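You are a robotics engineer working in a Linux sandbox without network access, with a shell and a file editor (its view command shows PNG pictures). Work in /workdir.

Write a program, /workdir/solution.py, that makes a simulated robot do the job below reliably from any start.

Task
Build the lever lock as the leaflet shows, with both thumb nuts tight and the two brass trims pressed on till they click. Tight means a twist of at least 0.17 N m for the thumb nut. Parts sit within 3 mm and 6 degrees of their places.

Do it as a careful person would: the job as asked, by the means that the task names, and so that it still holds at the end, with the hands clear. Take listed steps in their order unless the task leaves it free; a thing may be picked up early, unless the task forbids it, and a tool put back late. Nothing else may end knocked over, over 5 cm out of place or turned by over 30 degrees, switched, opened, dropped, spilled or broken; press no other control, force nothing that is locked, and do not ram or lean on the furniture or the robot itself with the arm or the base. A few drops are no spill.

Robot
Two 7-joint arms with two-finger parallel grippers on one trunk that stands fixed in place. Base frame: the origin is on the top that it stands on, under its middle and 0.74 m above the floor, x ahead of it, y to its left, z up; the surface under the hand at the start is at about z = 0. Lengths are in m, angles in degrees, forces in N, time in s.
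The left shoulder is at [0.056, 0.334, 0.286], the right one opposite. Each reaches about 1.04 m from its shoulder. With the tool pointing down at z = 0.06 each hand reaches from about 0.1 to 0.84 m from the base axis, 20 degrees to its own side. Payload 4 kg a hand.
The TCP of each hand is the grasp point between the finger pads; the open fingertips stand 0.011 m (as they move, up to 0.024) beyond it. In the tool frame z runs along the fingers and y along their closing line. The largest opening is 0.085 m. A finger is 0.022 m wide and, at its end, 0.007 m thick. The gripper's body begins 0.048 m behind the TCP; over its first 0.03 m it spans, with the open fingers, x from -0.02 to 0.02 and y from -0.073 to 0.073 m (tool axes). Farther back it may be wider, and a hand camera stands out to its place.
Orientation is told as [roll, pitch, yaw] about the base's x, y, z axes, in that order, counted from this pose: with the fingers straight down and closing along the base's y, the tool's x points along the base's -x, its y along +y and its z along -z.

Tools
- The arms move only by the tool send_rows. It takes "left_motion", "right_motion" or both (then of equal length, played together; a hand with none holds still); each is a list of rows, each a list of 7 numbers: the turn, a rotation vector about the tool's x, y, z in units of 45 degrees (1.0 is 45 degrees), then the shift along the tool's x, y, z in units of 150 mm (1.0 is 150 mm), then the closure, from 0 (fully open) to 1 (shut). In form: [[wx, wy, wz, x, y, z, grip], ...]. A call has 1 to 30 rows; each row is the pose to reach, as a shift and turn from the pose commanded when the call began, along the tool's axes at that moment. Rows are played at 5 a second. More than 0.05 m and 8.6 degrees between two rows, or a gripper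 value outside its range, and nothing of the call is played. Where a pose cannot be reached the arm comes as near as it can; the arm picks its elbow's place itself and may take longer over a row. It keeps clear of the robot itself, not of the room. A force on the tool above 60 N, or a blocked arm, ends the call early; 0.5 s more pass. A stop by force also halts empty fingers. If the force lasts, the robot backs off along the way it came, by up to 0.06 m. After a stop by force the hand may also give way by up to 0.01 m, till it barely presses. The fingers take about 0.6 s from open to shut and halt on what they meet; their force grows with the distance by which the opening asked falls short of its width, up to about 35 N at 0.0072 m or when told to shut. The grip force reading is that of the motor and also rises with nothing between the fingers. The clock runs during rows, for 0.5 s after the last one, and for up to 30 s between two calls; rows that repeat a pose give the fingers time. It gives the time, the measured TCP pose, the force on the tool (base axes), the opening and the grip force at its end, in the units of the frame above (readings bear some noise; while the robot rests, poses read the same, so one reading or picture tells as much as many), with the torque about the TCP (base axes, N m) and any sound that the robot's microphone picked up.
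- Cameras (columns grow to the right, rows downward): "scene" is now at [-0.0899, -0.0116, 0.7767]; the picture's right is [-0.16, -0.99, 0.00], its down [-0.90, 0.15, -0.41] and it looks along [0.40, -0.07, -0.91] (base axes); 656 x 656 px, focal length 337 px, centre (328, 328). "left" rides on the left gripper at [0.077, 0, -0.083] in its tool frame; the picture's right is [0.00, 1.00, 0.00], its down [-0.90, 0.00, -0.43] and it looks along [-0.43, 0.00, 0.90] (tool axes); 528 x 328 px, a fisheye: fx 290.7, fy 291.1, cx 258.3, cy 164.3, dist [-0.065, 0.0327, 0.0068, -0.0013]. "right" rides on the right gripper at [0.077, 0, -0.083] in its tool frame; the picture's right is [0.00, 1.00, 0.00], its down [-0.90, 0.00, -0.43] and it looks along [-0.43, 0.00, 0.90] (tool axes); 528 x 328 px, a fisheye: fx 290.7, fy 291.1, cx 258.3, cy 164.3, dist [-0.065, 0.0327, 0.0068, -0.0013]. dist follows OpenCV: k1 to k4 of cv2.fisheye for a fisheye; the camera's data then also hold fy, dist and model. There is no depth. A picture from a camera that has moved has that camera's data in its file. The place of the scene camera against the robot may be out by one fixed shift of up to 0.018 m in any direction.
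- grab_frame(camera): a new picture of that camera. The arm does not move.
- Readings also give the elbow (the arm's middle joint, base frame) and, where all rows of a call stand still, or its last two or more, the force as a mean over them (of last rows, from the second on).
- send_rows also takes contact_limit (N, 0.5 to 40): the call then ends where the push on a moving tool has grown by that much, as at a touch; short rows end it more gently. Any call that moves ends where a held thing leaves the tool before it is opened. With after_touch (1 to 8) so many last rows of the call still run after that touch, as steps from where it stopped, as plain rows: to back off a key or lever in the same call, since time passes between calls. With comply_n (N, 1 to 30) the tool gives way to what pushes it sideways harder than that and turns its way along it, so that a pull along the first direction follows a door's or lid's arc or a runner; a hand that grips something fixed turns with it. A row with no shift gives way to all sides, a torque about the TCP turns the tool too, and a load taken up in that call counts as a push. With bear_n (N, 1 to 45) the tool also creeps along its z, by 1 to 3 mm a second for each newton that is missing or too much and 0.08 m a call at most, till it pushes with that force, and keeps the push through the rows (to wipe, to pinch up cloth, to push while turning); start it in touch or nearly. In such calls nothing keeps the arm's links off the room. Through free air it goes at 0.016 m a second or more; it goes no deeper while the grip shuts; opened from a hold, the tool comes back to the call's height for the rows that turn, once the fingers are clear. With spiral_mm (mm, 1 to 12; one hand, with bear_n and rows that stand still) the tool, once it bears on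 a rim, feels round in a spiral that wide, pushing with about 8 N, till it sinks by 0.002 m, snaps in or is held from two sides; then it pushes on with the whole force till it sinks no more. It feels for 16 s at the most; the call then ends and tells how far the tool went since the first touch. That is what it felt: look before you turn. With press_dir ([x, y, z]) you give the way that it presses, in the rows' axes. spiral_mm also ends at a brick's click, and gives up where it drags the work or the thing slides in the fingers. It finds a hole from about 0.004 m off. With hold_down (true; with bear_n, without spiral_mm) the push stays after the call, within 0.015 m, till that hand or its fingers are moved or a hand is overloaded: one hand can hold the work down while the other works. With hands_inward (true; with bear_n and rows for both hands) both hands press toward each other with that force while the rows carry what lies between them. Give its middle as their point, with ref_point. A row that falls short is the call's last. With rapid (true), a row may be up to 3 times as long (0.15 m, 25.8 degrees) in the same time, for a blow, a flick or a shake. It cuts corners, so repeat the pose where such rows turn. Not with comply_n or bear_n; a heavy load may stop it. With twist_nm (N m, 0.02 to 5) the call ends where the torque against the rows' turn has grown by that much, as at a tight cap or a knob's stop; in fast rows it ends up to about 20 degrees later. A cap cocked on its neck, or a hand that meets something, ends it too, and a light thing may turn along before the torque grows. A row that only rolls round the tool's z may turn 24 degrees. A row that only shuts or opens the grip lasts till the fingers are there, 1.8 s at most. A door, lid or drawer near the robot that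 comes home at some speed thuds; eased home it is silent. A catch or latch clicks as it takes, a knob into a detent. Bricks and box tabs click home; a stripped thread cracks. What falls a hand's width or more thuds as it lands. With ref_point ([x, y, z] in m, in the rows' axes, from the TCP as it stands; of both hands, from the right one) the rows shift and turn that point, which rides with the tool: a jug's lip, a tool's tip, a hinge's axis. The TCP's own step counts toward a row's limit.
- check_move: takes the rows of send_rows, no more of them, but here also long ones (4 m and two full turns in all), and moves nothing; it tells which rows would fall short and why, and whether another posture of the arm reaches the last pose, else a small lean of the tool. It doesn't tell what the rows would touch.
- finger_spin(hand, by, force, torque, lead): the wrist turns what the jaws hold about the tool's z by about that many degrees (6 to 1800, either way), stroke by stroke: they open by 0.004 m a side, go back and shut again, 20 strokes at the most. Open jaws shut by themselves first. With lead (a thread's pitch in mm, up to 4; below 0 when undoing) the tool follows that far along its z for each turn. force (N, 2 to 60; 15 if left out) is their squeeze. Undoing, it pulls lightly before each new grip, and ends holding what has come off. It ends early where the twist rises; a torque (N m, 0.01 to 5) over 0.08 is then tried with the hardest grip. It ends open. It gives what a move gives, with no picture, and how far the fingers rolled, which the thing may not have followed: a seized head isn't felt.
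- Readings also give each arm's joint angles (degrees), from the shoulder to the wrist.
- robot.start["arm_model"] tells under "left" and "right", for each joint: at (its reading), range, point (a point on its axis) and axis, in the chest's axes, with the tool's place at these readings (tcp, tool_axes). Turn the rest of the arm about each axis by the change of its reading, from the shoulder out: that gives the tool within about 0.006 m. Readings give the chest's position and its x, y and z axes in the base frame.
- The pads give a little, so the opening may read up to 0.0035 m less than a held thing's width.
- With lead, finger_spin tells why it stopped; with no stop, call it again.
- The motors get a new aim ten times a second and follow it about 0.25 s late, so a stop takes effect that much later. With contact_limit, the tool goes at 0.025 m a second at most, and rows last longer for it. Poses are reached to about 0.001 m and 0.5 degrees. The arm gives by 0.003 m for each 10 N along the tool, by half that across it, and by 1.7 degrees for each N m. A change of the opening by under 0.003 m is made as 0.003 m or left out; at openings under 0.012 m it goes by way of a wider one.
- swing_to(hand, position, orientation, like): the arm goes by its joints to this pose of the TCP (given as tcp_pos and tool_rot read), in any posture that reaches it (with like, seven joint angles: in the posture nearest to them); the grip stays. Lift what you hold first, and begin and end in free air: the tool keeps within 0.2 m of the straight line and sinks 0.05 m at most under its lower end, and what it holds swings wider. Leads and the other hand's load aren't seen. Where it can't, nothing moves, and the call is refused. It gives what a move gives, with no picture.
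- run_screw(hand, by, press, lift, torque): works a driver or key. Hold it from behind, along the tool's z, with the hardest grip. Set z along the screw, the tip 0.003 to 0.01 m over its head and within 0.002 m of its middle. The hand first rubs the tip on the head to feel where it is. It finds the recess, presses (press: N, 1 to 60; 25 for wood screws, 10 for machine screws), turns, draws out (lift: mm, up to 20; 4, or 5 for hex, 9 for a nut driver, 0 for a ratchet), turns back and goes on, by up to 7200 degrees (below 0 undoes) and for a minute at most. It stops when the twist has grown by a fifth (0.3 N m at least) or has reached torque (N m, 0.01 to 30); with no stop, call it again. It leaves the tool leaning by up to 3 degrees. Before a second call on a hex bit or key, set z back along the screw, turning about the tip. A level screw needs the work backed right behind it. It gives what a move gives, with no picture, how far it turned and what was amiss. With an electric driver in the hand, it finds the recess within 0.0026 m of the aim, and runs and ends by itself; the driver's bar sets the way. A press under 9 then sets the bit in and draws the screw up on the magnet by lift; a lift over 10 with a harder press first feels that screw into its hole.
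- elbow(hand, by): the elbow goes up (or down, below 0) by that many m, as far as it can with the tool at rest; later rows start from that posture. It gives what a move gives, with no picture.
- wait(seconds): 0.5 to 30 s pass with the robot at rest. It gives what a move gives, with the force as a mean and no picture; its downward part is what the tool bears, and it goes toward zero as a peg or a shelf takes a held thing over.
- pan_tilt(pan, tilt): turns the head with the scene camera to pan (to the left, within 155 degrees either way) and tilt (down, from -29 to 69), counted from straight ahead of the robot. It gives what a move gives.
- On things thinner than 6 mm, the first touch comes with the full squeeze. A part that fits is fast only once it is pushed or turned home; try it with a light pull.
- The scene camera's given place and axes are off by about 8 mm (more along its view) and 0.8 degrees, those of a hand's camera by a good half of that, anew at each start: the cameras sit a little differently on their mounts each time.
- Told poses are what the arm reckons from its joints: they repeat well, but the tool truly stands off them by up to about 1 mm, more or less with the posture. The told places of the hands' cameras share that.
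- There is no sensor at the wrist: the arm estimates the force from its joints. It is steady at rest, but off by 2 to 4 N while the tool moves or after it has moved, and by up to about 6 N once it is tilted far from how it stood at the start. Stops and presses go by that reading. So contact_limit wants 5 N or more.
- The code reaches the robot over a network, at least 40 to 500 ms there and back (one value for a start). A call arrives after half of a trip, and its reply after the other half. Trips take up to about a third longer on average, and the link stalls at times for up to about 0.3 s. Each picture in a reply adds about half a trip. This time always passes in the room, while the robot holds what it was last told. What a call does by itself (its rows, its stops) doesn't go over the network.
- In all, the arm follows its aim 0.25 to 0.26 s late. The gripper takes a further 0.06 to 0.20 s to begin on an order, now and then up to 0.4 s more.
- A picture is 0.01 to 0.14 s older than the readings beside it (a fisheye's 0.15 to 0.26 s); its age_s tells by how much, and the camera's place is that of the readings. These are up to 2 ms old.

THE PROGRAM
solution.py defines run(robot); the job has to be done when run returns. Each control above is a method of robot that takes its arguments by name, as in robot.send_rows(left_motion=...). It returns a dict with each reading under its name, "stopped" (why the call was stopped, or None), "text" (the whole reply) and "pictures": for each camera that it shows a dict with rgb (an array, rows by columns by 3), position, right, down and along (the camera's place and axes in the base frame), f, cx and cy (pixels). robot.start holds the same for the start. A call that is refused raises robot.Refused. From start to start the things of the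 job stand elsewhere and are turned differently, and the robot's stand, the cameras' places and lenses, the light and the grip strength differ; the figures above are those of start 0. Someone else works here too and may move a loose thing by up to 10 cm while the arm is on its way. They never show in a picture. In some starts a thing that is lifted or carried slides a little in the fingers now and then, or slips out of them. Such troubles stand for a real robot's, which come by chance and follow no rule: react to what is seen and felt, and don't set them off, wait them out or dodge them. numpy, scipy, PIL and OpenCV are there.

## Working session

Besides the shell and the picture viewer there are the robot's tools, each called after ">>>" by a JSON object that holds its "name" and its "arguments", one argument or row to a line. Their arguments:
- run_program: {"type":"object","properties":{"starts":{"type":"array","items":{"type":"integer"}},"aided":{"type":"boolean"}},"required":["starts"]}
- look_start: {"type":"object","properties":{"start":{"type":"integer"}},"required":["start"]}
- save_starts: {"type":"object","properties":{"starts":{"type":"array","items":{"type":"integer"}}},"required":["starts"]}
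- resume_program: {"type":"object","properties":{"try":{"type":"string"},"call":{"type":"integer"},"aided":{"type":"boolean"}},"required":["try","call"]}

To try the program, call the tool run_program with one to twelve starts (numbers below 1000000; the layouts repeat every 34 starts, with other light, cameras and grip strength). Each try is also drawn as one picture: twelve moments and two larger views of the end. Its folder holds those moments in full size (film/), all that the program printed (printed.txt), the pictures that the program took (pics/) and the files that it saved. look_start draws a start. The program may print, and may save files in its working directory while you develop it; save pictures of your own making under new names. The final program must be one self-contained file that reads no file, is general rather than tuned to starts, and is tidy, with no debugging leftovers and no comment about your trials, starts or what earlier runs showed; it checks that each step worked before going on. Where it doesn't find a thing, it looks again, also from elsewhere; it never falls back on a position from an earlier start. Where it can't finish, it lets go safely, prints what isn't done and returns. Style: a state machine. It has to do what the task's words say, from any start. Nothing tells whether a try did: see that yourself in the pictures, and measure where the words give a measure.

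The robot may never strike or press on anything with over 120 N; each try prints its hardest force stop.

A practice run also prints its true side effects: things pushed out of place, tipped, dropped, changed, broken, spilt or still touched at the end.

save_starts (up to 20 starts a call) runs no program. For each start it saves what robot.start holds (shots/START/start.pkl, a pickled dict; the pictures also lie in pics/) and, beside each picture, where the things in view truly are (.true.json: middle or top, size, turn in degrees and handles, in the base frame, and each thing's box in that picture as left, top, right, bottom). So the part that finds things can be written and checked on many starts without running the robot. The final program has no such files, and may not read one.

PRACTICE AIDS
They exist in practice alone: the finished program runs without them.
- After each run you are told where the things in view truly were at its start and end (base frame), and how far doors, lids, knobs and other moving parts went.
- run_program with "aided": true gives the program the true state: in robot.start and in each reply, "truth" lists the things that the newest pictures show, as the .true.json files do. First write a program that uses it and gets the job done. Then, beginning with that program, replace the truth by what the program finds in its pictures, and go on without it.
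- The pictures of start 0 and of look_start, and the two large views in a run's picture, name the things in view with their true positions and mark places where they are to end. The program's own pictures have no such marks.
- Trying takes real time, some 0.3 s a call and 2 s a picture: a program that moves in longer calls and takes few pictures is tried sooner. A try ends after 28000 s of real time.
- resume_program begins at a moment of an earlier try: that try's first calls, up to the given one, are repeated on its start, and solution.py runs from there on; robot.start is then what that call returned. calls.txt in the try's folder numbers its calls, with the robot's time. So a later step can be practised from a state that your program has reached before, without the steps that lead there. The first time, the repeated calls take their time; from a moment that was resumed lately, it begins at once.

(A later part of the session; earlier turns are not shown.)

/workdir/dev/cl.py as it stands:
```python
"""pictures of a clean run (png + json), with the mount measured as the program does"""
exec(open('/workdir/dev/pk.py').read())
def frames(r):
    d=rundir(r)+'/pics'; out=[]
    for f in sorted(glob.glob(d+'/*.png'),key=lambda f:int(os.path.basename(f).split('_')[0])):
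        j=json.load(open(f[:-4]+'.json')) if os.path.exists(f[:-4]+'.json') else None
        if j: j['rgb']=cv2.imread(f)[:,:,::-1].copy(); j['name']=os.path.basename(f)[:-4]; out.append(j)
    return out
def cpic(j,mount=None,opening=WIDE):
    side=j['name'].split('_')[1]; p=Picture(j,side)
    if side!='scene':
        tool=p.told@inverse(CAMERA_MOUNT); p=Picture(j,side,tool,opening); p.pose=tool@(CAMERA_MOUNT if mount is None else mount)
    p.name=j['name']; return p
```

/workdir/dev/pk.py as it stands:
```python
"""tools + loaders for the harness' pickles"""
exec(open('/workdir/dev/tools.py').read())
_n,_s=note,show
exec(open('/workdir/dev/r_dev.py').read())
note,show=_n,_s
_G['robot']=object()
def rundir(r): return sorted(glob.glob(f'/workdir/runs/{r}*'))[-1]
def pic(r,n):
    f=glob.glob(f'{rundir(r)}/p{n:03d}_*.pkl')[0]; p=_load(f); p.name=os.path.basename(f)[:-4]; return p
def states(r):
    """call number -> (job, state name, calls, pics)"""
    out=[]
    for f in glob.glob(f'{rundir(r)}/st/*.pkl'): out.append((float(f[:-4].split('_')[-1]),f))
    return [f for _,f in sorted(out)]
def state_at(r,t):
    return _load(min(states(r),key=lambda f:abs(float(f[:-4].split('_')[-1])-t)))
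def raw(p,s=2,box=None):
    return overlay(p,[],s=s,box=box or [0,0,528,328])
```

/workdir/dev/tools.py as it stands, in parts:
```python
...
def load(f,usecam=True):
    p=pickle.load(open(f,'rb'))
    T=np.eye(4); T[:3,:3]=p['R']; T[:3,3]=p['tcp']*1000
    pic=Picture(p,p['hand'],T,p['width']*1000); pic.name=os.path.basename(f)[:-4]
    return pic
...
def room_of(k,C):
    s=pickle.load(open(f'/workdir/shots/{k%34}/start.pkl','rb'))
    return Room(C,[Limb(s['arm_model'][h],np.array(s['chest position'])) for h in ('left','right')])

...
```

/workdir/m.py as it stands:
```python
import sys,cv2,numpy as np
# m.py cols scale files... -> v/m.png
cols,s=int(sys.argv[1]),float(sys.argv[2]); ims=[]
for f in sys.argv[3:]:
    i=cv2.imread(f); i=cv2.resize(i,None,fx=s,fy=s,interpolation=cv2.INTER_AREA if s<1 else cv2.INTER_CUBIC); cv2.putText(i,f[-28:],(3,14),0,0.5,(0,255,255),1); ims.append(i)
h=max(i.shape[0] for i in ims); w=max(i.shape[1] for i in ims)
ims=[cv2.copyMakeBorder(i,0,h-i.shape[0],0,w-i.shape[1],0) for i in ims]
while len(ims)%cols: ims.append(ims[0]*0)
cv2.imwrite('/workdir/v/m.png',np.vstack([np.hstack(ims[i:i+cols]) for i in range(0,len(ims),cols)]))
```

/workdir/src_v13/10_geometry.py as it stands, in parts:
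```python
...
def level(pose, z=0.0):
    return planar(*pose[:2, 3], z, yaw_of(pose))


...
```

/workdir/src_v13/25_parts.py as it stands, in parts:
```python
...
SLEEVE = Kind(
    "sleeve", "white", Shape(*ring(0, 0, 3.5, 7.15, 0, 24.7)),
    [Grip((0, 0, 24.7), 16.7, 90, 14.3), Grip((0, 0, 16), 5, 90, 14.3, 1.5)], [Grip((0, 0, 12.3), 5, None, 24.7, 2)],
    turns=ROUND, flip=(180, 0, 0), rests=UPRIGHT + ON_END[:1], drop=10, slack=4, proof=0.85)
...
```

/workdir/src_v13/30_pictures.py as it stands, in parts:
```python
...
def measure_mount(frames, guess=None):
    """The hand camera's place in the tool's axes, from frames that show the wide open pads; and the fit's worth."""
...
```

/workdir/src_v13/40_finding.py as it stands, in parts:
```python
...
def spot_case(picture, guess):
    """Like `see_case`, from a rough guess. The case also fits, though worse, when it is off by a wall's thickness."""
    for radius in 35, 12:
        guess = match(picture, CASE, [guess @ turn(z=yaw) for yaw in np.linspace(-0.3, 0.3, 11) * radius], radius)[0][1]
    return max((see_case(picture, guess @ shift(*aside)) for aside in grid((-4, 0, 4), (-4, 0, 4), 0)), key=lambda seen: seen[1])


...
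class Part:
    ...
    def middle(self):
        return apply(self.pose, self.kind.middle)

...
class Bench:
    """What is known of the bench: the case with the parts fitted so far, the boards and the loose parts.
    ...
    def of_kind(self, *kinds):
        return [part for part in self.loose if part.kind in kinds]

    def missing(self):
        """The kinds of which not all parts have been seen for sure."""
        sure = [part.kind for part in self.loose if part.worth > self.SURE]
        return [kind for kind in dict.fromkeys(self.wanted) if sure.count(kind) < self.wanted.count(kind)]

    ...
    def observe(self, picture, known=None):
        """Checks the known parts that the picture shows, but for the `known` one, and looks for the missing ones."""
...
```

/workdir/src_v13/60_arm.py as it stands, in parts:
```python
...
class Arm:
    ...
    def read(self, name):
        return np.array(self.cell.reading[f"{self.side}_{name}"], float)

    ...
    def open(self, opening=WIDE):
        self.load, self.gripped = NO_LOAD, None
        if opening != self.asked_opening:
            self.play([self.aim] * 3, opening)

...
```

View /workdir/v/m.png

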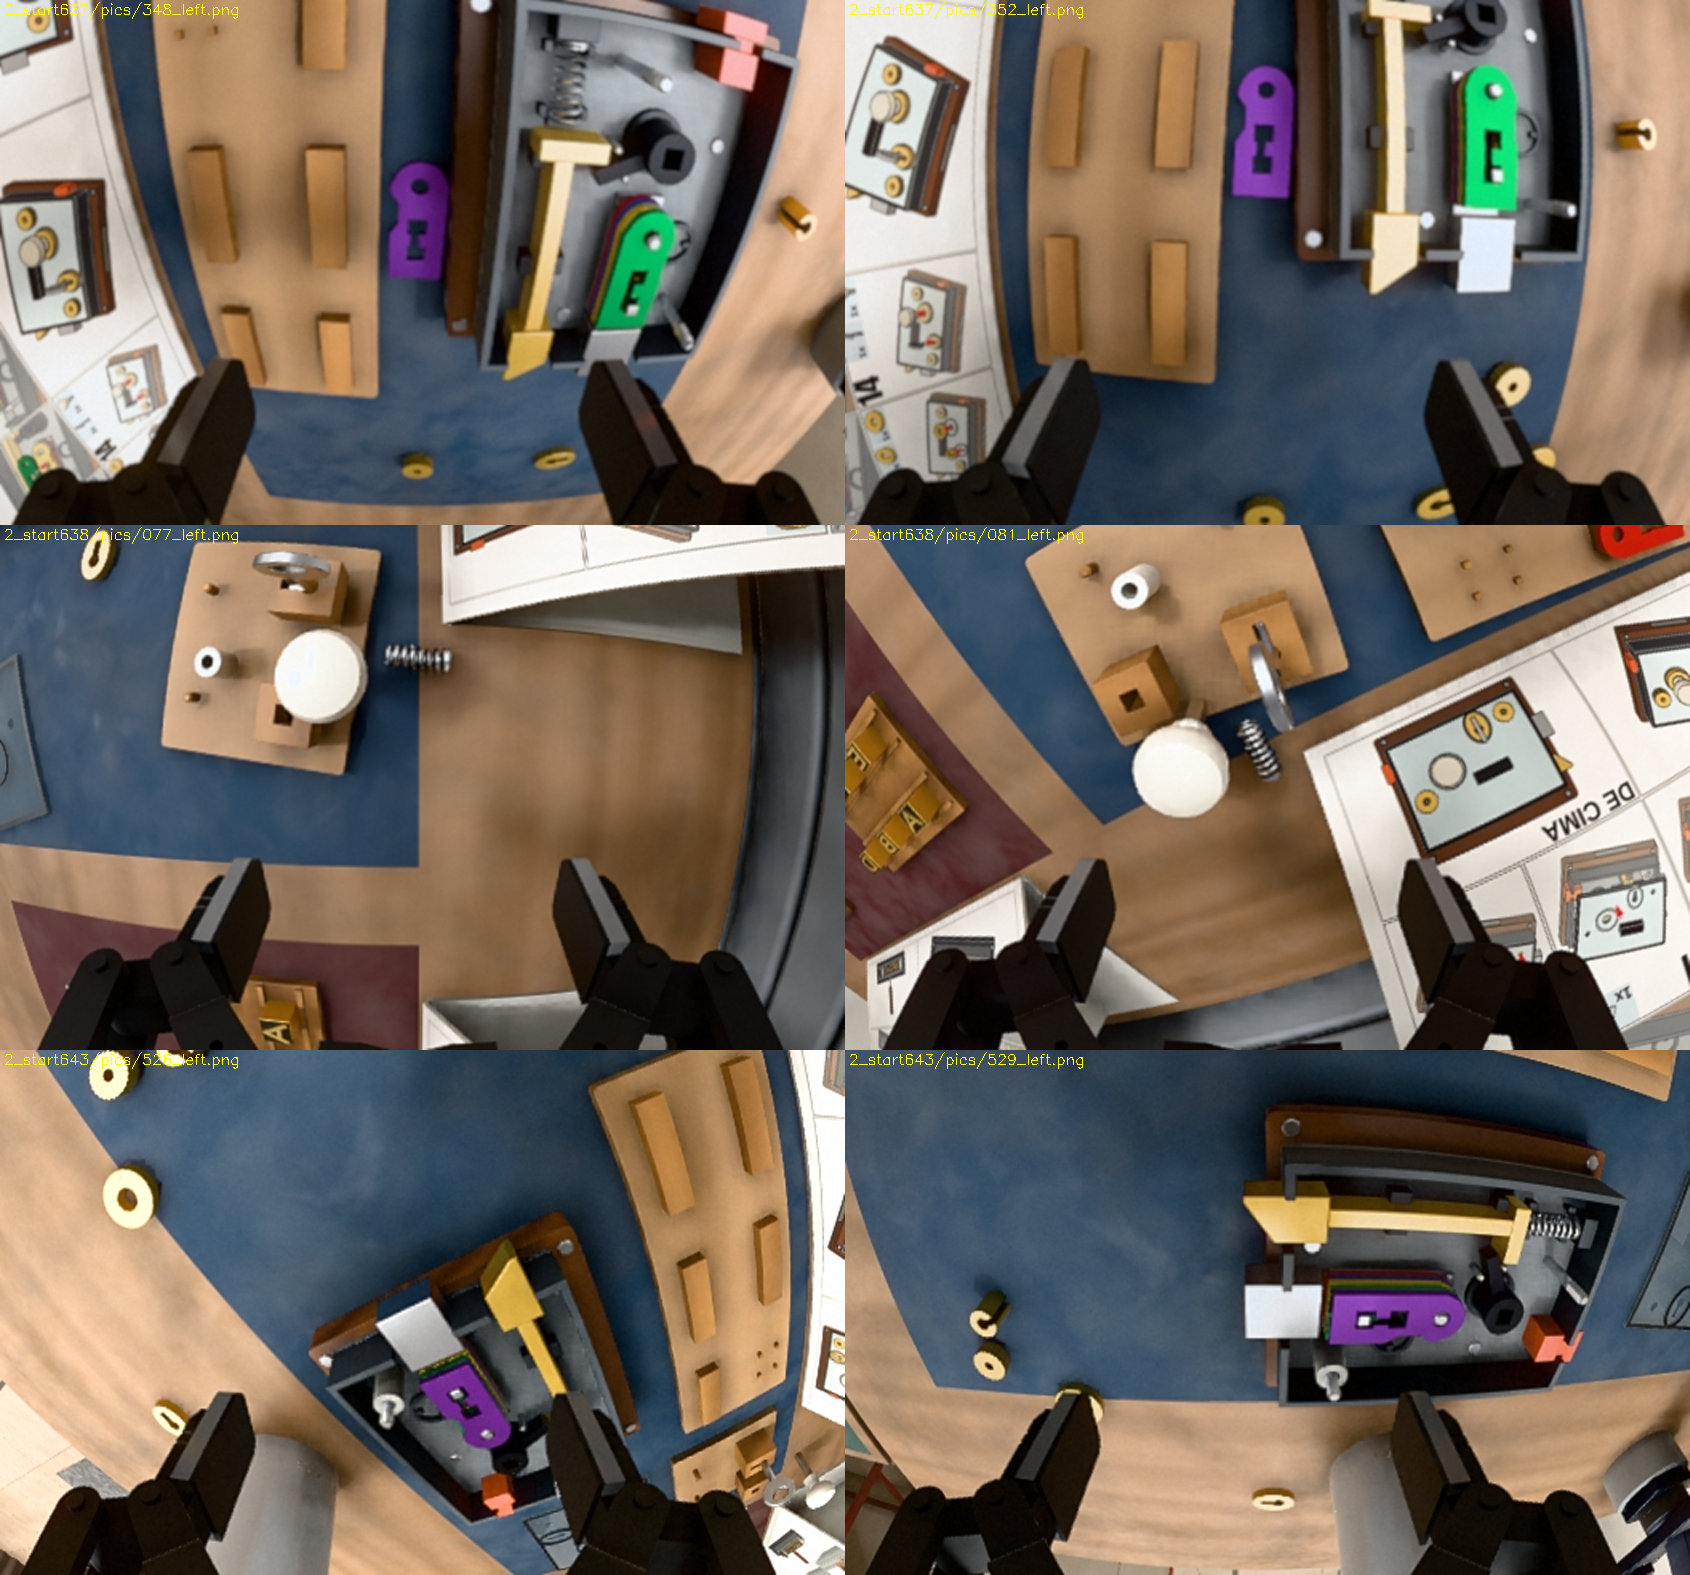

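```bash
cd /workdir && cat src/20_shapes.py; sed -n '/^class Relief/,/^$/p' src/10_geometry.py; grep -n "class Relief" -A48 src/*.py | cut -d- -f3- | head -70; cat src/65_views.py
```

```text
# ----------------------------------------------------------------------------------------------
# The gripper, in the tool's axes
# ----------------------------------------------------------------------------------------------

WIDE = 85.2
DOWN = turn(y=180)
CAMERA_MOUNT = shift(77, 0, -83) @ turn(y=-25.5) @ turn(z=90)


def tip_depth(opening):
    """How far the fingertips stand beyond the TCP; they swing on links 57.5 mm long."""
    return np.sqrt(57.5 ** 2 - (opening / 2 - 5.7) ** 2) - 33.3


def finger_poses(tool, opening):
    return [tool @ turn(z=side) @ shift(0, opening / 2, tip_depth(opening)) for side in (0, 180)]


# One finger, from the middle of its pad's end, a little larger than life: what it may hide.
FINGER = Shape(block(-12, 12, -0.8, 8.5, -39, 1), block(-9, 9, 8, 14.5, -42, -4),
               block(-21, 21, -8, 35, -62, -37), spacing=5)


# The same finger and the rest of the hand as they are: what they may touch.
FINGER_BODY = Shape(block(-11, 11, 0, 3.7, -38, 0), block(-11, 11, 3.7, 7.5, -38, 0),
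                    block(-7.5, 7.5, 7.5, 13.5, -40, -6), block(-19.5, 19.5, -4, 33, -60, -40), spacing=3)
HAND_BODY = Shape(block(-20, 20, -45, 45, -60, -49), block(-20, 20, -8, 8, -60, -49), disc(0, 0, 38, -133, -70),
                  block(30, 99, -14, 14, -115, -83), block(-56, -30, -17, 17, -121, -83),
                  block(30, 84, -46, 46, -175, -132), spacing=8)


@functools.cache
def hand_points(*openings):
    """Points on the hand, with its fingers at each of these openings."""
    fingers = [apply(pose, FINGER_BODY.points) for opening in openings for pose in finger_poses(np.eye(4), opening)]
    return np.concatenate([HAND_BODY.points, *fingers])


@functools.cache
def hand_corners(opening):
    """The forward corners of the blocks of hand and fingers."""
    finger, body = (np.concatenate([rings[1] for rings, _ in shape.solids if len(rings[1]) == 4])
                    for shape in (FINGER_BODY, HAND_BODY))
    return np.concatenate([body, *(apply(pose, finger) for pose in finger_poses(np.eye(4), opening))])


def open_pads():
    """The rubber and metal layers of both pads with the gripper wide open."""
    half = np.array([(9.45, -28.15), (11, -26.6), (11, 7.6), (7.8, 10.8)])
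    outline = np.r_[half, half[::-1] * (-1, 1)]
    layers = [(42.8, 44.45), (44.45, 49.4), (-44.45, -42.8), (-49.4, -44.45)]
    return Shape(*(prism(outline, *layer) for layer in layers), spacing=0.8, pose=turn(x=90))


PADS = open_pads()
PAD_ROOTS = Shape(block(-13, 8, -55, 55, -36, -26), spacing=5)


# ----------------------------------------------------------------------------------------------
# The lock's case. Its axes: x along the long side, y from the keyhole's wall toward the latch.
# ----------------------------------------------------------------------------------------------

FLOOR, RIM, STUD_TOP, PLATE = 22.5, 46.8, 60.3, 3.9
PIVOT, SPINDLE, KEYHOLE = (-8, -8), (28, -8), (-22, -34)
STUDS = (-56, -40), (60, 12)


def pin(x, y, radius, top):
    return lathe(x, y, [(radius, FLOOR), (radius, top - 1.5), (radius - 1, top)])


def ring(x, y, inner, outer, z0, z1):
    return disc(x, y, outer, z0, z1), disc(x, y, inner, z0, z1, hole=True)


def keyhole(radius, slot, reach):
    start = np.degrees(np.arcsin(slot / radius))
    return np.r_[arc(0, 0, radius, start - 90, 270 - start), [(-slot, -reach), (slot, -reach)]]


CASE = Shape(
    prism(rounded(-86, 86, -74, 74, 3), 0.6, 17.8),
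    block(-80, 80, -60, 60, 17.8, FLOOR),
    prism([(-80, -60), (80, -60), (80, -38.1), (76.15, -38.1), (76.15, -56.15), (-76.15, -56.15),
           (-76.15, -22.9), (-80, -22.9)], FLOOR, RIM),
    prism([(80, -26), (80, 60), (-80, 60), (-80, 46), (-76.15, 46), (-76.15, 56.15), (76.15, 56.15),
           (76.15, -26)], FLOOR, RIM),
    block(-80, -76.15, 7, 24.1, FLOOR, RIM),
    *ring(*SPINDLE, 11.4, 14.5, FLOOR, 25.5), *ring(*KEYHOLE, 9.35, 12.3, FLOOR, 25.1),
    block(-23.45, -20.55, -43.3, -39.05, FLOOR, 25.1),
    pin(*PIVOT, 3.45, 47), pin(14.35, 6.8, 2, 34), pin(26.05, 12, 2, 34),
    *(pin(x, y, 3.05, STUD_TOP) for x, y in STUDS),
    block(-35.8, -26.2, 39.8, 45, FLOOR, 30.5), block(-35.8, -26.2, 25.2, 30.3, FLOOR, 30.5),
    block(15.2, 21.3, 39.9, 45.8, FLOOR, 30.6), block(30.7, 33.4, 29.2, 40.8, FLOOR, 25.7),
    block(66.8, 76.15, 27.2, 42.8, FLOOR, 35.4),
    *(block(x - 2.2, x + 2.2, y - 1.3, y + 1.3, FLOOR, 28) for x in (37.5, 62.6) for y in (26.7, 43.5)),
    *(disc(x, y, 3.35, 17.8, 19.3) for x in (-76.45, 76.45) for y in (-67.2, 67.2)),
    disc(30, -44.1, 3.35, FLOOR, 23.7), disc(-66.2, 15.9, 3.35, FLOOR, 23.7),
    spacing=1.5)
CASE_OUTLINE = Shape(block(-86, 86, -74, 74, 0, 17.8), block(-80, 80, -60, 60, 17.8, RIM),
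                     block(-76, 76, -56, 56, FLOOR, RIM, hole=True), spacing=5)
class Relief:
    """The heights of the things within `half` of a spot, each widened by a margin."""

src/10_geometry.py:264:class Relief:
    """The heights of the things within `half` of a spot, each widened by a margin."""

    CELLS = 600

    def __init__(self, centre, things, half=150):
        self.corner, self.cell = centre[:2] - half, 2 * half / self.CELLS
        outlines = []
        for shape, pose in things:
            pose = pose @ inverse(shape.drawn)
            for rings, hole in shape.solids:
                rings = apply(pose, rings)
                for band in () if hole else zip(rings, rings[1:]):
                    cells = np.round((np.array(band)[..., :2] - self.corner) / self.cell * 16).astype(np.int32)
                    flat = cells if abs(pose[2, 2]) > 0.99 else [cv2.convexHull(cells.reshape(-1, 2))]
                    outlines += [(np.array(band)[..., 2].max(), outline) for outline in flat]
        self.maps = {0: np.zeros((self.CELLS, self.CELLS), np.float32)}
        for height, outline in sorted(outlines, key=lambda item: item[0]):
            cv2.fillPoly(self.maps[0], [outline], float(height), shift=4)

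    def headroom(self, points, margin=0):
        """How far the points could sink before one of them meets something."""
        if margin not in self.maps:
            side = 2 * round(margin / self.cell) + 1
            self.maps[margin] = cv2.dilate(self.maps[0], cv2.getStructuringElement(cv2.MORPH_ELLIPSE, (side, side)))
        cells = np.clip(((points[..., :2] - self.corner) / self.cell + 0.5).astype(int), 0, self.CELLS - 1)
        return (points[..., 2] - self.maps[margin][cells[..., 1], cells[..., 0]]).min(-1)


def hidden_by(things, points, eye):
    hidden = np.zeros(len(points), bool)
    for shape, pose in things:
        back = inverse(pose)
        hidden[~hidden] = shape.hides(apply(back, points[~hidden]), apply(back, eye))
    return hidden


# ----------------------------------------------------------------------------------------------
# Choosing views of the bench
# ----------------------------------------------------------------------------------------------

class Lookout:
    def __init__(self, cell):
        self.cell, self.clear, self.sight, self.screens = cell, {}, None, ()
        for arm in cell.arms:
            lens = arm.lens
            hidden = np.max([lens.silhouette(*finger) for finger in lens.fingers], 0)
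            self.clear[arm] = cv2.erode(1 - hidden, np.ones((25, 25), np.uint8), borderValue=0).astype(bool)

    def framed(self, arm, tool, spots):
        """Which spots lie near enough, well inside the picture and beside the fingers."""
        local, clear = apply(inverse(tool @ arm.mount), spots), self.clear[arm]
        pixels = np.clip(arm.lens.pixels(local).astype(int), 0, np.array(clear.shape[::-1]) - 1)
        return clear[pixels[:, 1], pixels[:, 0]] & (length(local) < self.sight)

    def shown(self, arm, tool, joints, spots):
        """Which of those are hidden neither by the robot nor by a leaflet or the screens."""
        shown = self.framed(arm, tool, spots)
        balls = np.r_[arm_balls(arm.limb, joints)[:12], self.cell.other(arm).balls]
        eye = (tool @ arm.mount)[:3, 3]
        shown[shown] = self.cell.room.in_sight(eye, spots[shown], balls) & ~hidden_by(self.screens, spots[shown], eye)
        return shown

    def views(self, spots, height, avoid=()):
        """Arms and tool poses that show the most spots for the least travel, best first."""
        cells = np.unique(np.round((spots - spots.mean(0))[:, :2] / 90), axis=0) * 90 + spots.mean(0)[:2]
        options = []
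        for arm, place, yaw, lean in itertools.product(self.cell.arms, cells, range(0, 360, 30), (-15, 10)):
            ahead = 77 - (height + 83) * np.tan(np.radians(15 + lean))
            tool = tool_at(apply(planar(*place, height, yaw), [ahead, 0, 0]), yaw, lean)
            joints = arm.limb.sketch(tool)
            eye = (tool @ arm.mount)[:3, 3]
            if 22 < joints[3] < 142 and all(length(eye - other) > 70 for other in avoid):
                cost = 1 + np.abs(joints - arm.joints).max() / 120 + 0.2 * (lean > 0)
                options.append((-self.framed(arm, tool, spots).sum() / cost, len(options), cost, arm, tool))
        heapq.heapify(options)
        while options and options[0][0] < 0:
            _, index, cost, arm, tool = heapq.heappop(options)
            if cost is None:
                yield arm, tool
                continue
            path = self.cell.room.stance(arm.limb, [tool], roomy=True)
            if path:
                crowded = ball_gap(arm_balls(arm.limb, path[0]), self.cell.other(arm).balls) < 35
                count = (self.framed(arm, tool, spots) if crowded else self.shown(arm, tool, path[0], spots)).sum()
                heapq.heappush(options, (-count / (cost + crowded), index, None, arm, tool))

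    def look(self, spots, height, avoid=(), sight=450, screens=()):
        """Takes the best picture of the spots from within `sight` of them; gives it with the spots that it shows."""
        self.sight, self.screens = sight, screens
        for arm, tool in itertools.islice(self.views(spots, height, avoid), 12):
            try:
                self.cell.travel(arm, [tool], roomy=True)
            except NoWay:
                continue
            arm.open()
            return arm.look(), self.shown(arm, arm.tool, arm.joints, spots)
        raise NoWay("no camera gets a view of that place")
```

```bash
cd /workdir && python m.py 5 0.72 $(for n in 393_right 401_right 408_right 429_right 437_right 442_left 447_left 451_left 454_left 456_left 460_left 464_left 466_left 470_left 474_left 478_left 482_left 486_left 490_left 493_left 496_left 500_left 504_left 507_left 511_left 514_left 517_left 522_left; do echo runs/042_start643/pics/$n.png; done); ls runs/042_start643/pics | grep png | head -14 | tr '\n' ' '
```

```text
000_left.png 000_right.png 000_scene.png 003_left.png 006_right.png 009_left.png 012_right.png 014_left.png 018_right.png 020_left.png 023_left.png 026_right.png 030_right.png 036_left.png 
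```

View /workdir/v/m.png

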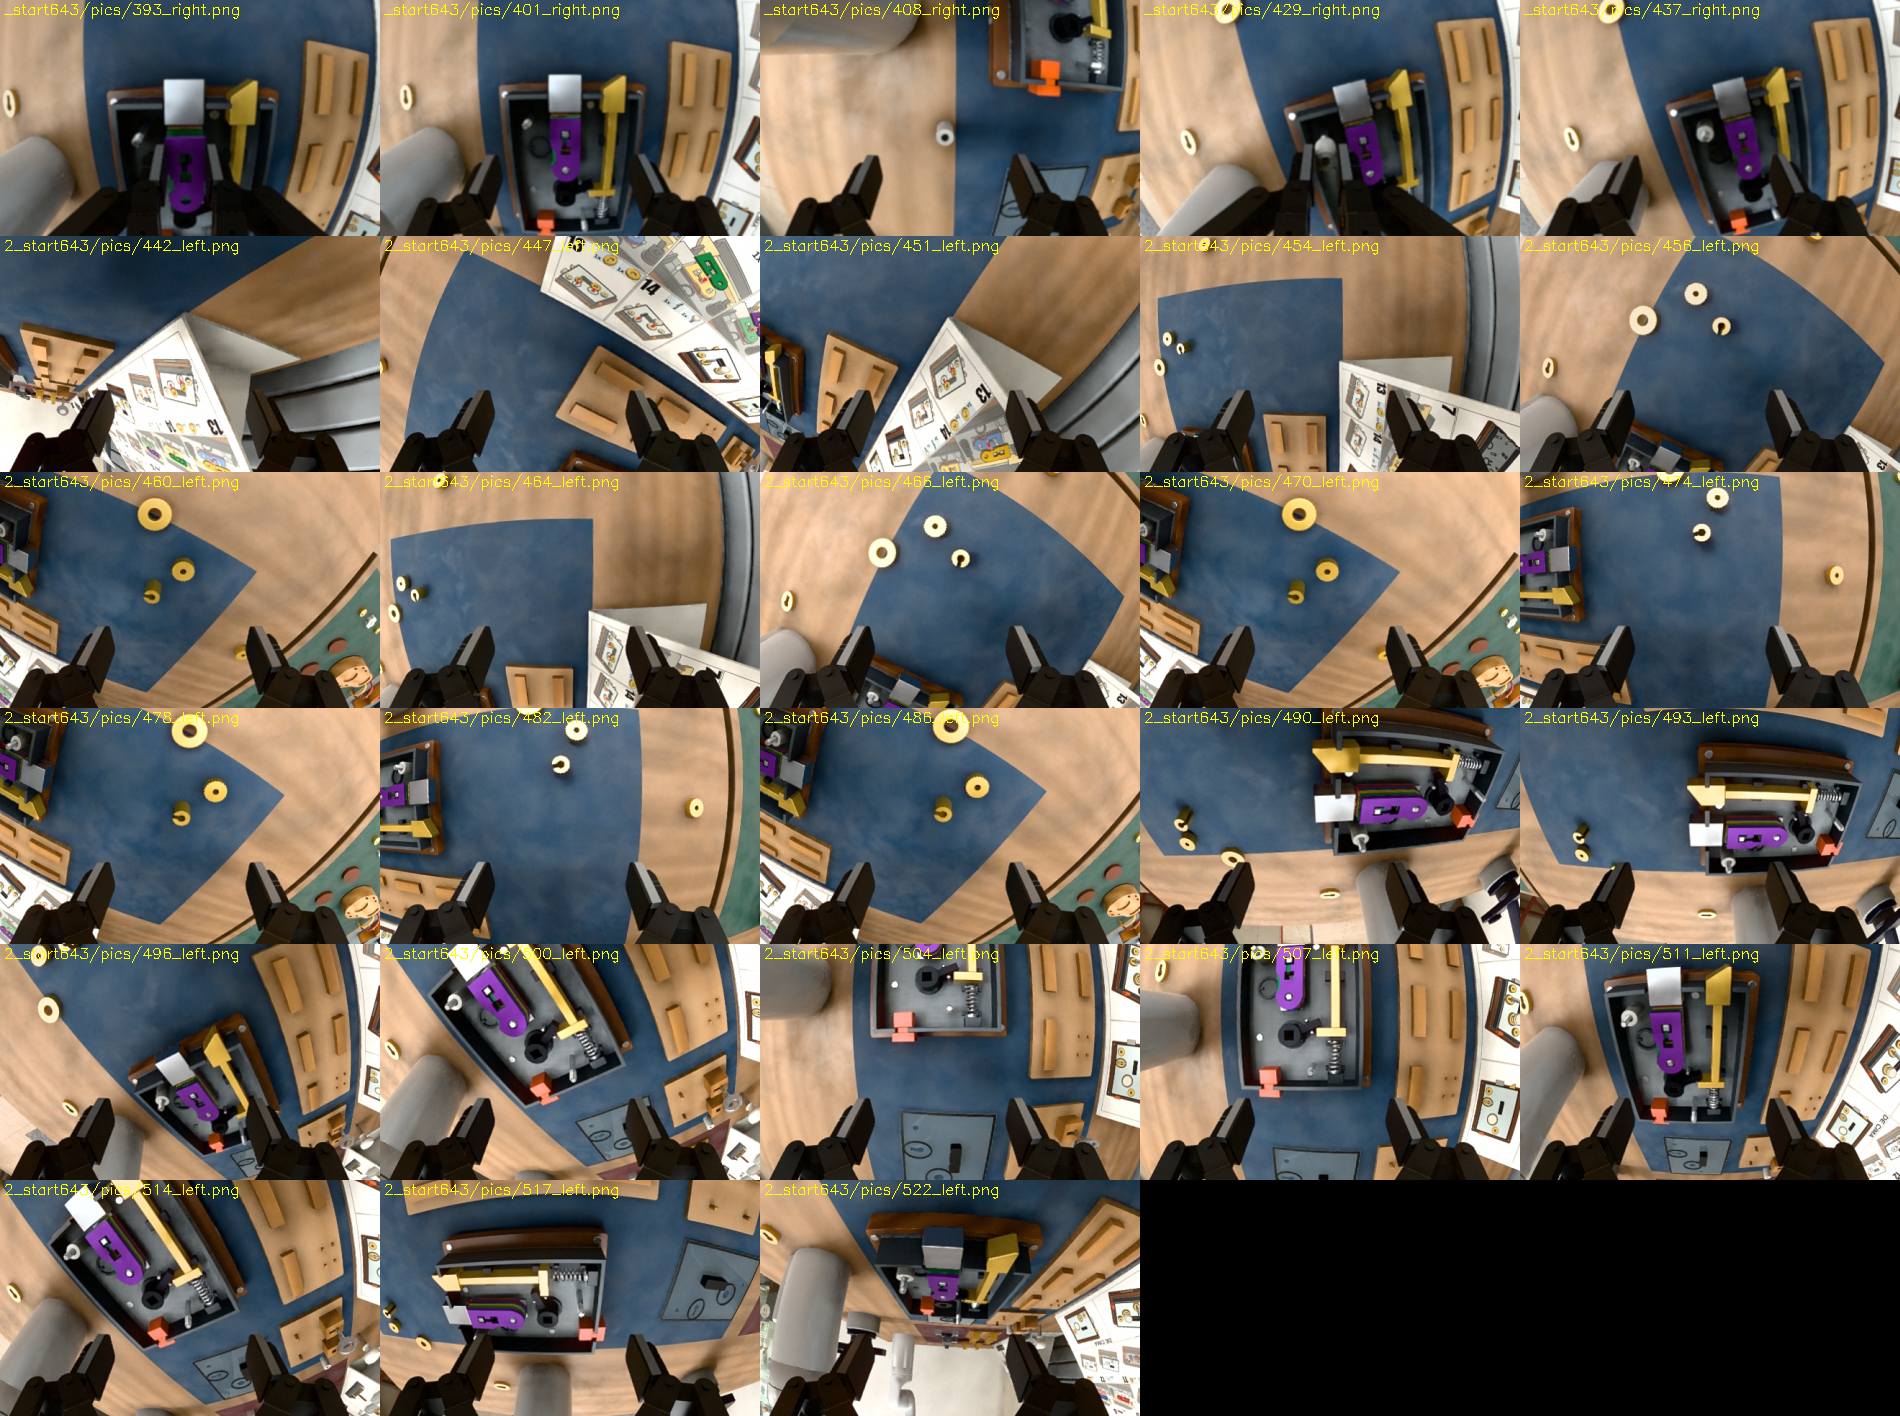

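```bash
cd /workdir && cat dev/tools.py | head -60; cat dev/fake.py | head -50; cat runs/042_start643/pics/003_left.json | head -c 600
```

```text
import sys, os, glob, pickle, time
sys.path.insert(0,'/workdir/dev')
for _f in sorted(glob.glob('/workdir/src/[1-8]*.py')):
    exec(compile(open(_f).read(),_f,'exec'))
np.set_printoptions(precision=2,suppress=True,linewidth=200)
def load(f,usecam=True):
    p=pickle.load(open(f,'rb'))
    T=np.eye(4); T[:3,:3]=p['R']; T[:3,3]=p['tcp']*1000
    pic=Picture(p,p['hand'],T,p['width']*1000); pic.name=os.path.basename(f)[:-4]
    return pic
def overlay(pic,items,s=4,pad=25,box=None,rot=True,others=()):
    """items: (shape,pose) list -> BGR crop with the model edges drawn"""
    uvs=[]
    for sh,T in items:
        idx,_=pic.visible(sh,T,[o for o in list(items)+list(others) if o[0] is not sh])
        uvs.append(pic.project(apply(T,sh.points[idx])))
    if box is None:
        a=np.concatenate(uvs); c=(a.min(0)+a.max(0))/2 if len(a) else np.array([260,160])
        if np.ndim(pad): h=np.array(pad)
        else: h=(a.max(0)-a.min(0))/2+pad
        box=[*np.round(c-h).astype(int),*(np.round(c-h).astype(int)+np.round(2*h).astype(int))]
    M=np.array([[s,0,-box[0]*s+(s-1)/2],[0,s,-box[1]*s+(s-1)/2]],float)
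    im=cv2.warpAffine(np.ascontiguousarray(pic.rgb[:,:,::-1]),M,(int((box[2]-box[0])*s),int((box[3]-box[1])*s)),flags=cv2.INTER_CUBIC)
    for k,uv in enumerate(uvs):
        for q in uv@M[:,:2].T+M[:,2]:
            cv2.circle(im,tuple(np.round(q*16).astype(int)),10,[(0,255,0),(255,0,255),(0,0,255),(255,255,0)][k%4],-1,cv2.LINE_AA,4)
    if rot: im=cv2.rotate(im,cv2.ROTATE_180)
    cv2.putText(im,getattr(pic,'name',''),(3,14),0,0.5,(0,255,255),1)
    return im
def tile(ims,out,cols=3):
    h=max(i.shape[0] for i in ims); w=max(i.shape[1] for i in ims)
    ims=[cv2.copyMakeBorder(i,0,h-i.shape[0],0,w-i.shape[1],0) for i in ims]
    while len(ims)%cols: ims.append(ims[0]*0)
    cv2.imwrite(out,np.vstack([np.hstack(ims[i:i+cols]) for i in range(0,len(ims),cols)]))
def rectify(pic,T,x0,x1,y0,y1,res=0.1,grid=5):
    u,v=np.meshgrid(np.arange(x0,x1,res),np.arange(y1,y0,-res))
    m=pic.project(apply(T,np.stack([u,v,0*u],-1))).astype(np.float32)
    im=cv2.remap(np.ascontiguousarray(pic.rgb[:,:,::-1]),m[...,0],m[...,1],cv2.INTER_CUBIC)
    if grid:
        for x in range(int(np.ceil(x0/grid)*grid),int(x1)+1,grid):
            for y in range(int(np.ceil(y0/grid)*grid),int(y1)+1,grid):
                cv2.circle(im,(round((x-x0)/res),round((y1-y)/res)),3 if x==0 and y==0 else 1,(0,0,255) if x%10==0 and y%10==0 else (0,255,0),-1)
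            if x%10==0: cv2.putText(im,str(x),(round((x-x0)/res)-8,im.shape[0]-3),0,0.4,(255,255,0),1)
        for y in range(int(np.ceil(y0/10)*10),int(y1)+1,10): cv2.putText(im,str(y),(1,round((y1-y)/res)+4),0,0.4,(255,255,0),1)
    cv2.putText(im,getattr(pic,'name',''),(30,14),0,0.5,(0,255,255),1)
    return im
def mount(x): return shift(77,0,-83)@nudge(x)@shift(-77,0,83)@MOUNT0
MOUNT0=np.eye(4); MOUNT0[:3,:3]=np.array([[0,1,0],[-.9026,0,-.4305],[-.4305,0,.9026]]).T; MOUNT0[:3,3]=[77,0,-83]
def survey(k):
    f=sorted(glob.glob(f'/workdir/runs/*_start{k}/survey.pkl'))[-1]; d=pickle.load(open(f,'rb')); pics=[]
    for q in d['pics']:
        p=Picture.__new__(Picture); p.__dict__.update(q); p.image=p.rgb.astype(np.float32)
        p.balls=NO_LOAD; p.tints={}; p.fingers=[(FINGER,pose) for pose in finger_poses(p.tool,p.opening)]; p.pose=p.tool@d['mounts'][p.camera]; pics.append(p)
    return pics,d['case']
def truth(k):
    import json
    return json.load(open(glob.glob(f'/workdir/shots/{k%34}/pics/*scene.true.json')[0]))['things']
SURVEYS=[0,2,4,33,35,37]+list(range(39,67))
NAMES={'latch bolt':LATCH,'latch spring':SPRING,'latch follower':FOLLOWER,'snib slide':SNIB,'dead bolt':DEAD_BOLT,'key barrel':BARREL,'spacer sleeve':SLEEVE,'clear lock plate':COVER,'spindle knob':KNOB,'lever key':KEY,'thumb nut':NUT,'knob rose':ROUND_TRIM,**{l.name+' plate':l for l in LEVERS}}
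def true_poses(k,things=None):
# kinematic stand-in for the robot, for testing planners offline
exec(open('/workdir/dev/tools.py').read())
class Fake:
    class Refused(Exception): pass
    def __init__(s,k):
        s.start=pickle.load(open(f'/workdir/shots/{k}/start.pkl','rb')); s.r=dict(s.start); s.t=0; s.log=[]
        s.L={h:Limb(s.start['arm_model'][h],np.array(s.start['chest position'])) for h in ('left','right')}
    def set(s,h,q):
        T=s.L[h].frames(q)[2]; s.r=dict(s.r); s.r[h+'_joint angles']=q; s.r[h+'_tcp_pos']=T[:3,3]/1000
        s.r[h+'_tool_rot']=Rotation.from_matrix((T@DOWN)[:3,:3]).as_euler('xyz',degrees=True); return s.r
    def swing_to(s,hand,position,orientation,like):
        d=np.abs(np.array(like)-s.r[hand+'_joint angles']).max(); s.t+=d/20+0.5; s.log.append((hand[0],round(d)))
        return s.set(hand,np.array(like))
    def send_rows(s,**k):
        for h in ('left','right'):
            if h+'_motion' in k:
                q=np.array(s.r[h+'_joint angles']); T=s.L[h].frames(q)[2]
                for row in k[h+'_motion']:
                    q=s.L[h].solve(q,T@shift(*np.array(row[3:6])*150)@turn(*np.array(row[:3])*45)); s.t+=0.2
                s.set(h,q)
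        s.t+=0.5
        return s.r
    def grab_frame(s,camera): return s.r
CASES=pickle.load(open('/workdir/dev/cases.pkl','rb'))
time.sleep=lambda t:None
{"position": [0.1556, 0.322, 0.26], "right": [0.4965, 0.868, 0.0003], "down": [0.8541, -0.4886, 0.1784], "along": [0.155, -0.0884, -0.984], "f": 290.7, "cx": 258.3, "cy": 164.3, "fy": 291.1, "dist": [-0.065, 0.0327, 0.0068, -0.0013], "model": "fisheye", "age_s": 0.221}
```

```bash
cd /workdir && cat src/30_pictures.py | sed -n 1,175p
```

```text
# ----------------------------------------------------------------------------------------------
# Pictures, and fitting shapes to their edges
# ----------------------------------------------------------------------------------------------

GAMMA = 2.2

# For each colour: the hue's middle and half-width, where saturation and brightness fade in and out,
# and the contrast with its surroundings that a thing of this colour shows.
COLOURS = {
    "brass": (57, 23, (0.04, 0.09, 2, 3), (25, 50, 300, 301), 0.22),
    "orange": (11, 11, (0.25, 0.38, 2, 3), (70, 110, 300, 301), 0.3),
    "red": (1, 12, (0.5, 0.65, 2, 3), (50, 80, 300, 301), 0.1),
    "blue": (212, 14, (0.55, 0.72, 2, 3), (70, 100, 300, 301), 0.1),
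    "yellow": (47, 11, (0.1, 0.55, 2, 3), (70, 110, 300, 301), 0.1),
    "green": (145, 22, (0.4, 0.6, 2, 3), (45, 70, 300, 301), 0.1),
    "purple": (280, 25, (0.3, 0.5, 2, 3), (45, 70, 300, 301), 0.1),
    "white": (0, 360, (-1, 0, 0.2, 0.33), (70, 110, 300, 301), 0.25),
    "steel": (0, 360, (-1, 0, 0.2, 0.36), (40, 70, 300, 301), 0.25),
    "black": (0, 360, (-1, 0, 2, 3), (-1, 0, 85, 135), 0.3),
    "coil": (0, 360, (-1, 0, 0.25, 0.42), (40, 70, 300, 301), 0.18),
}


class Picture:
    """One frame with its camera; `pose` is the camera's place as far as it is known."""

    def __init__(self, data, camera, tool=None, opening=WIDE):
        self.camera, self.tool, self.opening = camera, tool, opening
        self.fingers = [] if tool is None else [(FINGER, pose) for pose in finger_poses(tool, opening)]
        self.rgb = np.asarray(data["rgb"])
        self.image = self.rgb.astype(np.float32)
        self.focal = np.array([data["f"], data.get("fy", data["f"])], float)
        self.centre = np.array([data["cx"], data["cy"]], float)
        self.fisheye = np.array(data["dist"], float) if data.get("model") == "fisheye" else None
        axes = np.array([data["right"], data["down"], data["along"]], float).T
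        self.told = shift(*np.array(data["position"], float) * 1000)
        self.told[:3, :3] = Rotation.from_matrix(axes).as_matrix()
        self.pose = self.told.copy()
        self.balls, self.tints = NO_LOAD, {}

    @property
    def eye(self):
        return self.pose[:3, 3]

    @property
    def grain(self):
        """How many mm of the bench under the camera a pixel spans."""
        return self.eye[2] / self.focal[0]

    def _bend(self, angle):
        k, square = self.fisheye, angle * angle
        return 1 + square * (k[0] + square * (k[1] + square * (k[2] + square * k[3])))

    def pixels(self, local):
        """Pixels of points given in the camera's axes."""
        if self.fisheye is None:
            return local[..., :2] / np.maximum(local[..., 2:], 1e-3) * self.focal + self.centre
        off = length(local[..., :2]) + 1e-9
        angle = np.minimum(np.arctan2(off, local[..., 2]), 1.5)
        return local[..., :2] * (angle * self._bend(angle) / off)[..., None] * self.focal + self.centre

    def project(self, points):
        return self.pixels(apply(inverse(self.pose), points))

    def inside(self, pixels, border=2):
        size = np.array(self.rgb.shape[1::-1])
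        return np.all((pixels >= border) & (pixels <= size - 1 - border), -1)

    def sample(self, pixels):
        flat = pixels.reshape(-1, pixels.shape[-2], 2).astype(np.float32)
        colours = cv2.remap(self.image, flat, None, cv2.INTER_LINEAR, borderMode=cv2.BORDER_REPLICATE)
        return colours.reshape(*pixels.shape[:-1], 3)

    def visible(self, shape, pose, others=()):
        """Indices of the shape's edge points in plain sight, and which of them are outlines."""
        index, outline = shape.visible(apply(inverse(pose), self.eye))
        shown = self.shows(apply(pose, shape.points[index]), others)
        return index[shown], outline[shown]

    def shows(self, points, others=()):
        """Which points are in the picture and hidden neither by the fingers nor by the other shapes."""
        shown = self.inside(self.project(points), 3)
        shown[shown] = ~hidden_by((*self.fingers, *others), points[shown], self.eye)
        return shown

    def normals(self, points, tangents):
        pixels = self.project(points)
        along = unit(self.project(points + 0.1 * tangents) - pixels)
        return pixels, np.c_[along[:, 1], -along[:, 0]]

    def edges_near(self, pixels, normals, reach):
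        """For each pixel, the signed distance to the likeliest edge across it, and its strength."""
        half = int(2 * (2 * reach + 1.5))
        steps = np.arange(-half, half + 1) / 2
        line = pixels[:, None] + normals[:, None] * steps[:, None]
        side = np.c_[-normals[:, 1], normals[:, 0]][:, None]
        colours = (self.sample(line) + self.sample(line + side) + self.sample(line - side)) / 3
        light = 255 * (colours / 255) ** GAMMA
        slope = light[:, 2:] - light[:, :-2] + 0.5 * np.pad(light[:, 4:] - light[:, :-4], ((0, 0), (1, 1), (0, 0)))
        strength = length(slope) / 2
        before, here, after = strength[:, :-2], strength[:, 1:-1], strength[:, 2:]
        level = colours[:, 2:-2].max(2) + 10
        plain = here * np.sqrt(128 / (level + 20)) / (GAMMA * (level / 255) ** (GAMMA - 1))
        steps = steps[2:-2]
        worth = np.where((here >= before) & (here > after), plain, 0) * np.exp(-0.5 * (steps / reach) ** 2)
        pick = np.arange(len(pixels)), worth.argmax(1)
        a, b, c = before[pick], here[pick], after[pick]
        offset = steps[pick[1]] + 0.25 * (a - c) / np.minimum(a - 2 * b + c, -1e-6)
        return offset, np.where(worth[pick] > 0, plain[pick], 0)

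    def edge_field(self):
        """Each pixel's edge direction as a doubled angle, of length 0 (flat) to 1 (a clear edge)."""
        smooth = cv2.GaussianBlur(self.image, (0, 0), 0.6)
        gx, gy = (cv2.Sobel(smooth, cv2.CV_32F, *order, scale=0.125) for order in ((1, 0), (0, 1)))
        xx, yy, xy = (gx * gx).sum(2), (gy * gy).sum(2), (gx * gy).sum(2)
        faint = 0.3 * (smooth.max(2) + 30)
        return np.dstack([xx - yy, 2 * xy]) / (xx + yy + faint)[..., None]

    def tint(self, colour):
        """For each pixel, from 0 to 1, how well it fits a small thing of this colour."""
        if colour and colour not in self.tints:
            image = self._wires[0] if colour == "coil" else self._smooth
            hue, saturation, value = cv2.split(cv2.cvtColor(image, cv2.COLOR_RGB2HSV))
            middle, width, vivid, bright, stands_out = COLOURS[colour]
            wood = hue[(hue > 15) & (hue < 38) & (saturation > 0.25)]
            if colour == "brass":
                middle += (np.median(wood) if len(wood) > 0.03 * hue.size else 25) - 29
            tint = np.clip(0.5 + (width - np.abs(wrap(hue - middle))) / 5, 0, 1)
            tint *= np.interp(saturation, vivid, (0, 1, 1, 0)) * np.interp(value, bright, (0, 1, 1, 0))
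            contrast = np.interp((self._blackness if colour == "black" else self._contrast) / stands_out, (0.5, 1), (0, 1))
            if colour == "coil":
                contrast = np.maximum(self._wires[1], np.interp(self.grain, (0.7, 1), (0, 0.7)) * contrast)
            self.tints[colour] = (tint * contrast).astype(np.float32)
        return self.tints.get(colour)

    def _smooth(self):
        return cv2.GaussianBlur(self.image, (0, 0), 0.7)

    def _contrast(self):
        """How much each pixel differs from the most similar ground near it."""
        ground = np.log(cv2.medianBlur(self.rgb, 2 * min(int(38 / self.grain), 70) + 1) + np.float32(15))
        own, reach = np.log(self._smooth + 15), int(14 / self.grain)
        return np.min([length(own - np.roll(ground, step, (0, 1))) for step in itertools.product((-reach, reach), repeat=2)], 0)

    def _blackness(self):
        """How much darker and greyer each pixel is than the ground near it."""
        light = self._smooth.mean(2) + 15
        chroma = np.ptp(cv2.GaussianBlur(self.image, (0, 0), 1.0), axis=2) / (self._smooth.max(2) + 15)
        ground_light, ground_chroma = (cv2.resize(percentile_filter(layer[::8, ::8], rank, min(int(11 / self.grain), 20)), light.shape[::-1])
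                                       for layer, rank in ((light, 25), (chroma, 40)))
        return 0.7 * np.maximum(np.log(ground_light / light), 0) + 1.5 * np.maximum(ground_chroma - chroma, 0)

    def _wires(self):
        """The colour of fine bright lines, and from 0 to 1 how clearly they alternate with dark ones."""
        reach = int(2.2 / self.grain + 0.9)
        kernel = cv2.getStructuringElement(cv2.MORPH_ELLIPSE, (2 * reach + 1, 2 * reach + 1))
        bright, dark = (cv2.morphologyEx(self.image, way, kernel) for way in (cv2.MORPH_CLOSE, cv2.MORPH_OPEN))
        above, below = (cv2.GaussianBlur(a.mean(2), (0, 0), 0.6 * reach) for a in (bright - self.image, self.image - dark))
        return bright, np.interp(np.minimum(above, below) / (self.image.mean(2) + 60), (0.018, 0.035), (0, 1))

    def levelled(self, grain):
        """The picture as a coarser camera at the same place would take it looking straight down."""
        half = 160
        level = Picture({"rgb": np.zeros((2 * half, 2 * half, 3), np.uint8), "f": self.eye[2] / grain, "cx": half, "cy": half,
                         "right": (1, 0, 0), "down": (0, -1, 0), "along": -UP, "position": self.eye / 1000}, self.camera)
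        pixels = self.project(level.on_plane(np.dstack(np.mgrid[:2 * half, :2 * half][::-1]).astype(float), 0))
        level.image = self.sample(pixels)
        level.edge_field *= self.inside(pixels, 4)[..., None]
```

```bash
cd /workdir && cat >> dev/cl.py <<'EOF'
def replay(r,n,verbose=None):
    """bench after the first n hand pictures of a clean run; mounts too"""
    F=frames(r); k=int(r.split('start')[-1])%34
    mounts={}
    for h in ('left','right'):
        fr=[j for j in F if j['name'].endswith(h)][:4]; mounts[h]=measure_mount(fr[:1],None)[0]; mounts[h]=measure_mount(fr[:3],mounts[h])[0]
    P=[cpic(j,mounts[j['name'].split('_')[1]]) for j in F if not j['name'].startswith('000') and 'scene' not in j['name']]
    d=pickle.load(open(f'/workdir/dev/bench/{k}.pkl','rb')); C=level(spot_case(P[0],level(d['case']))[0]); b=Bench(C,room_of(k,C))
    for p in P[:n]:
        b.observe(p)
        if verbose: print(p.name,[(q.middle.round().tolist(),round(q.worth,2)) for q in b.of_kind(verbose)],[K.name for K in b.missing()])
    return b,P
EOF
cat > /tmp/a.py <<'EOF'
exec(open('/workdir/dev/cl.py').read())
note=lambda *a:None; show=note
b,P=replay('042_start643',11,SLEEVE)
EOF
time python /tmp/a.py
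```

```text
003_left [([128.0, 211.0, 12.0], np.float64(0.72))] ['lever board', 'key board', 'spring', 'snib', 'follower', 'red lever', 'blue lever', 'yellow lever', 'green lever', 'purple lever', 'sleeve', 'clear plate', 'thumb nut', 'oval trim', 'key', 'knob']
006_right [([128.0, 211.0, 12.0], np.float64(0.72))] ['lever board', 'spring', 'snib', 'follower', 'yellow lever', 'sleeve', 'thumb nut', 'oval trim']
009_left [([128.0, 211.0, 12.0], np.float64(0.72))] ['lever board', 'spring', 'yellow lever', 'sleeve']
012_right [([128.0, 211.0, 12.0], np.float64(0.72))] ['lever board', 'spring', 'yellow lever', 'sleeve']
014_left [([128.0, 211.0, 12.0], np.float64(0.72)), ([480.0, 550.0, 7.0], np.float64(0.6))] ['lever board', 'spring']
018_right [([128.0, 211.0, 12.0], np.float64(0.72)), ([480.0, 550.0, 7.0], np.float64(0.6))] ['spring']
020_left [([128.0, 211.0, 12.0], np.float64(0.72)), ([480.0, 550.0, 7.0], np.float64(0.6))] ['spring']
023_left [([128.0, 211.0, 12.0], np.float64(0.72)), ([480.0, 550.0, 7.0], np.float64(0.6))] ['spring']
026_right [([128.0, 211.0, 12.0], np.float64(0.72)), ([480.0, 550.0, 7.0], np.float64(0.6))] ['spring']
030_right [([128.0, 211.0, 12.0], np.float64(0.72)), ([480.0, 550.0, 7.0], np.float64(0.6))] ['spring']
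036_left [([128.0, 211.0, 12.0], np.float64(0.72)), ([480.0, 550.0, 7.0], np.float64(0.6))] ['key']
real	0m33.031s
user	0m48.010s
sys	0m0.440s
```

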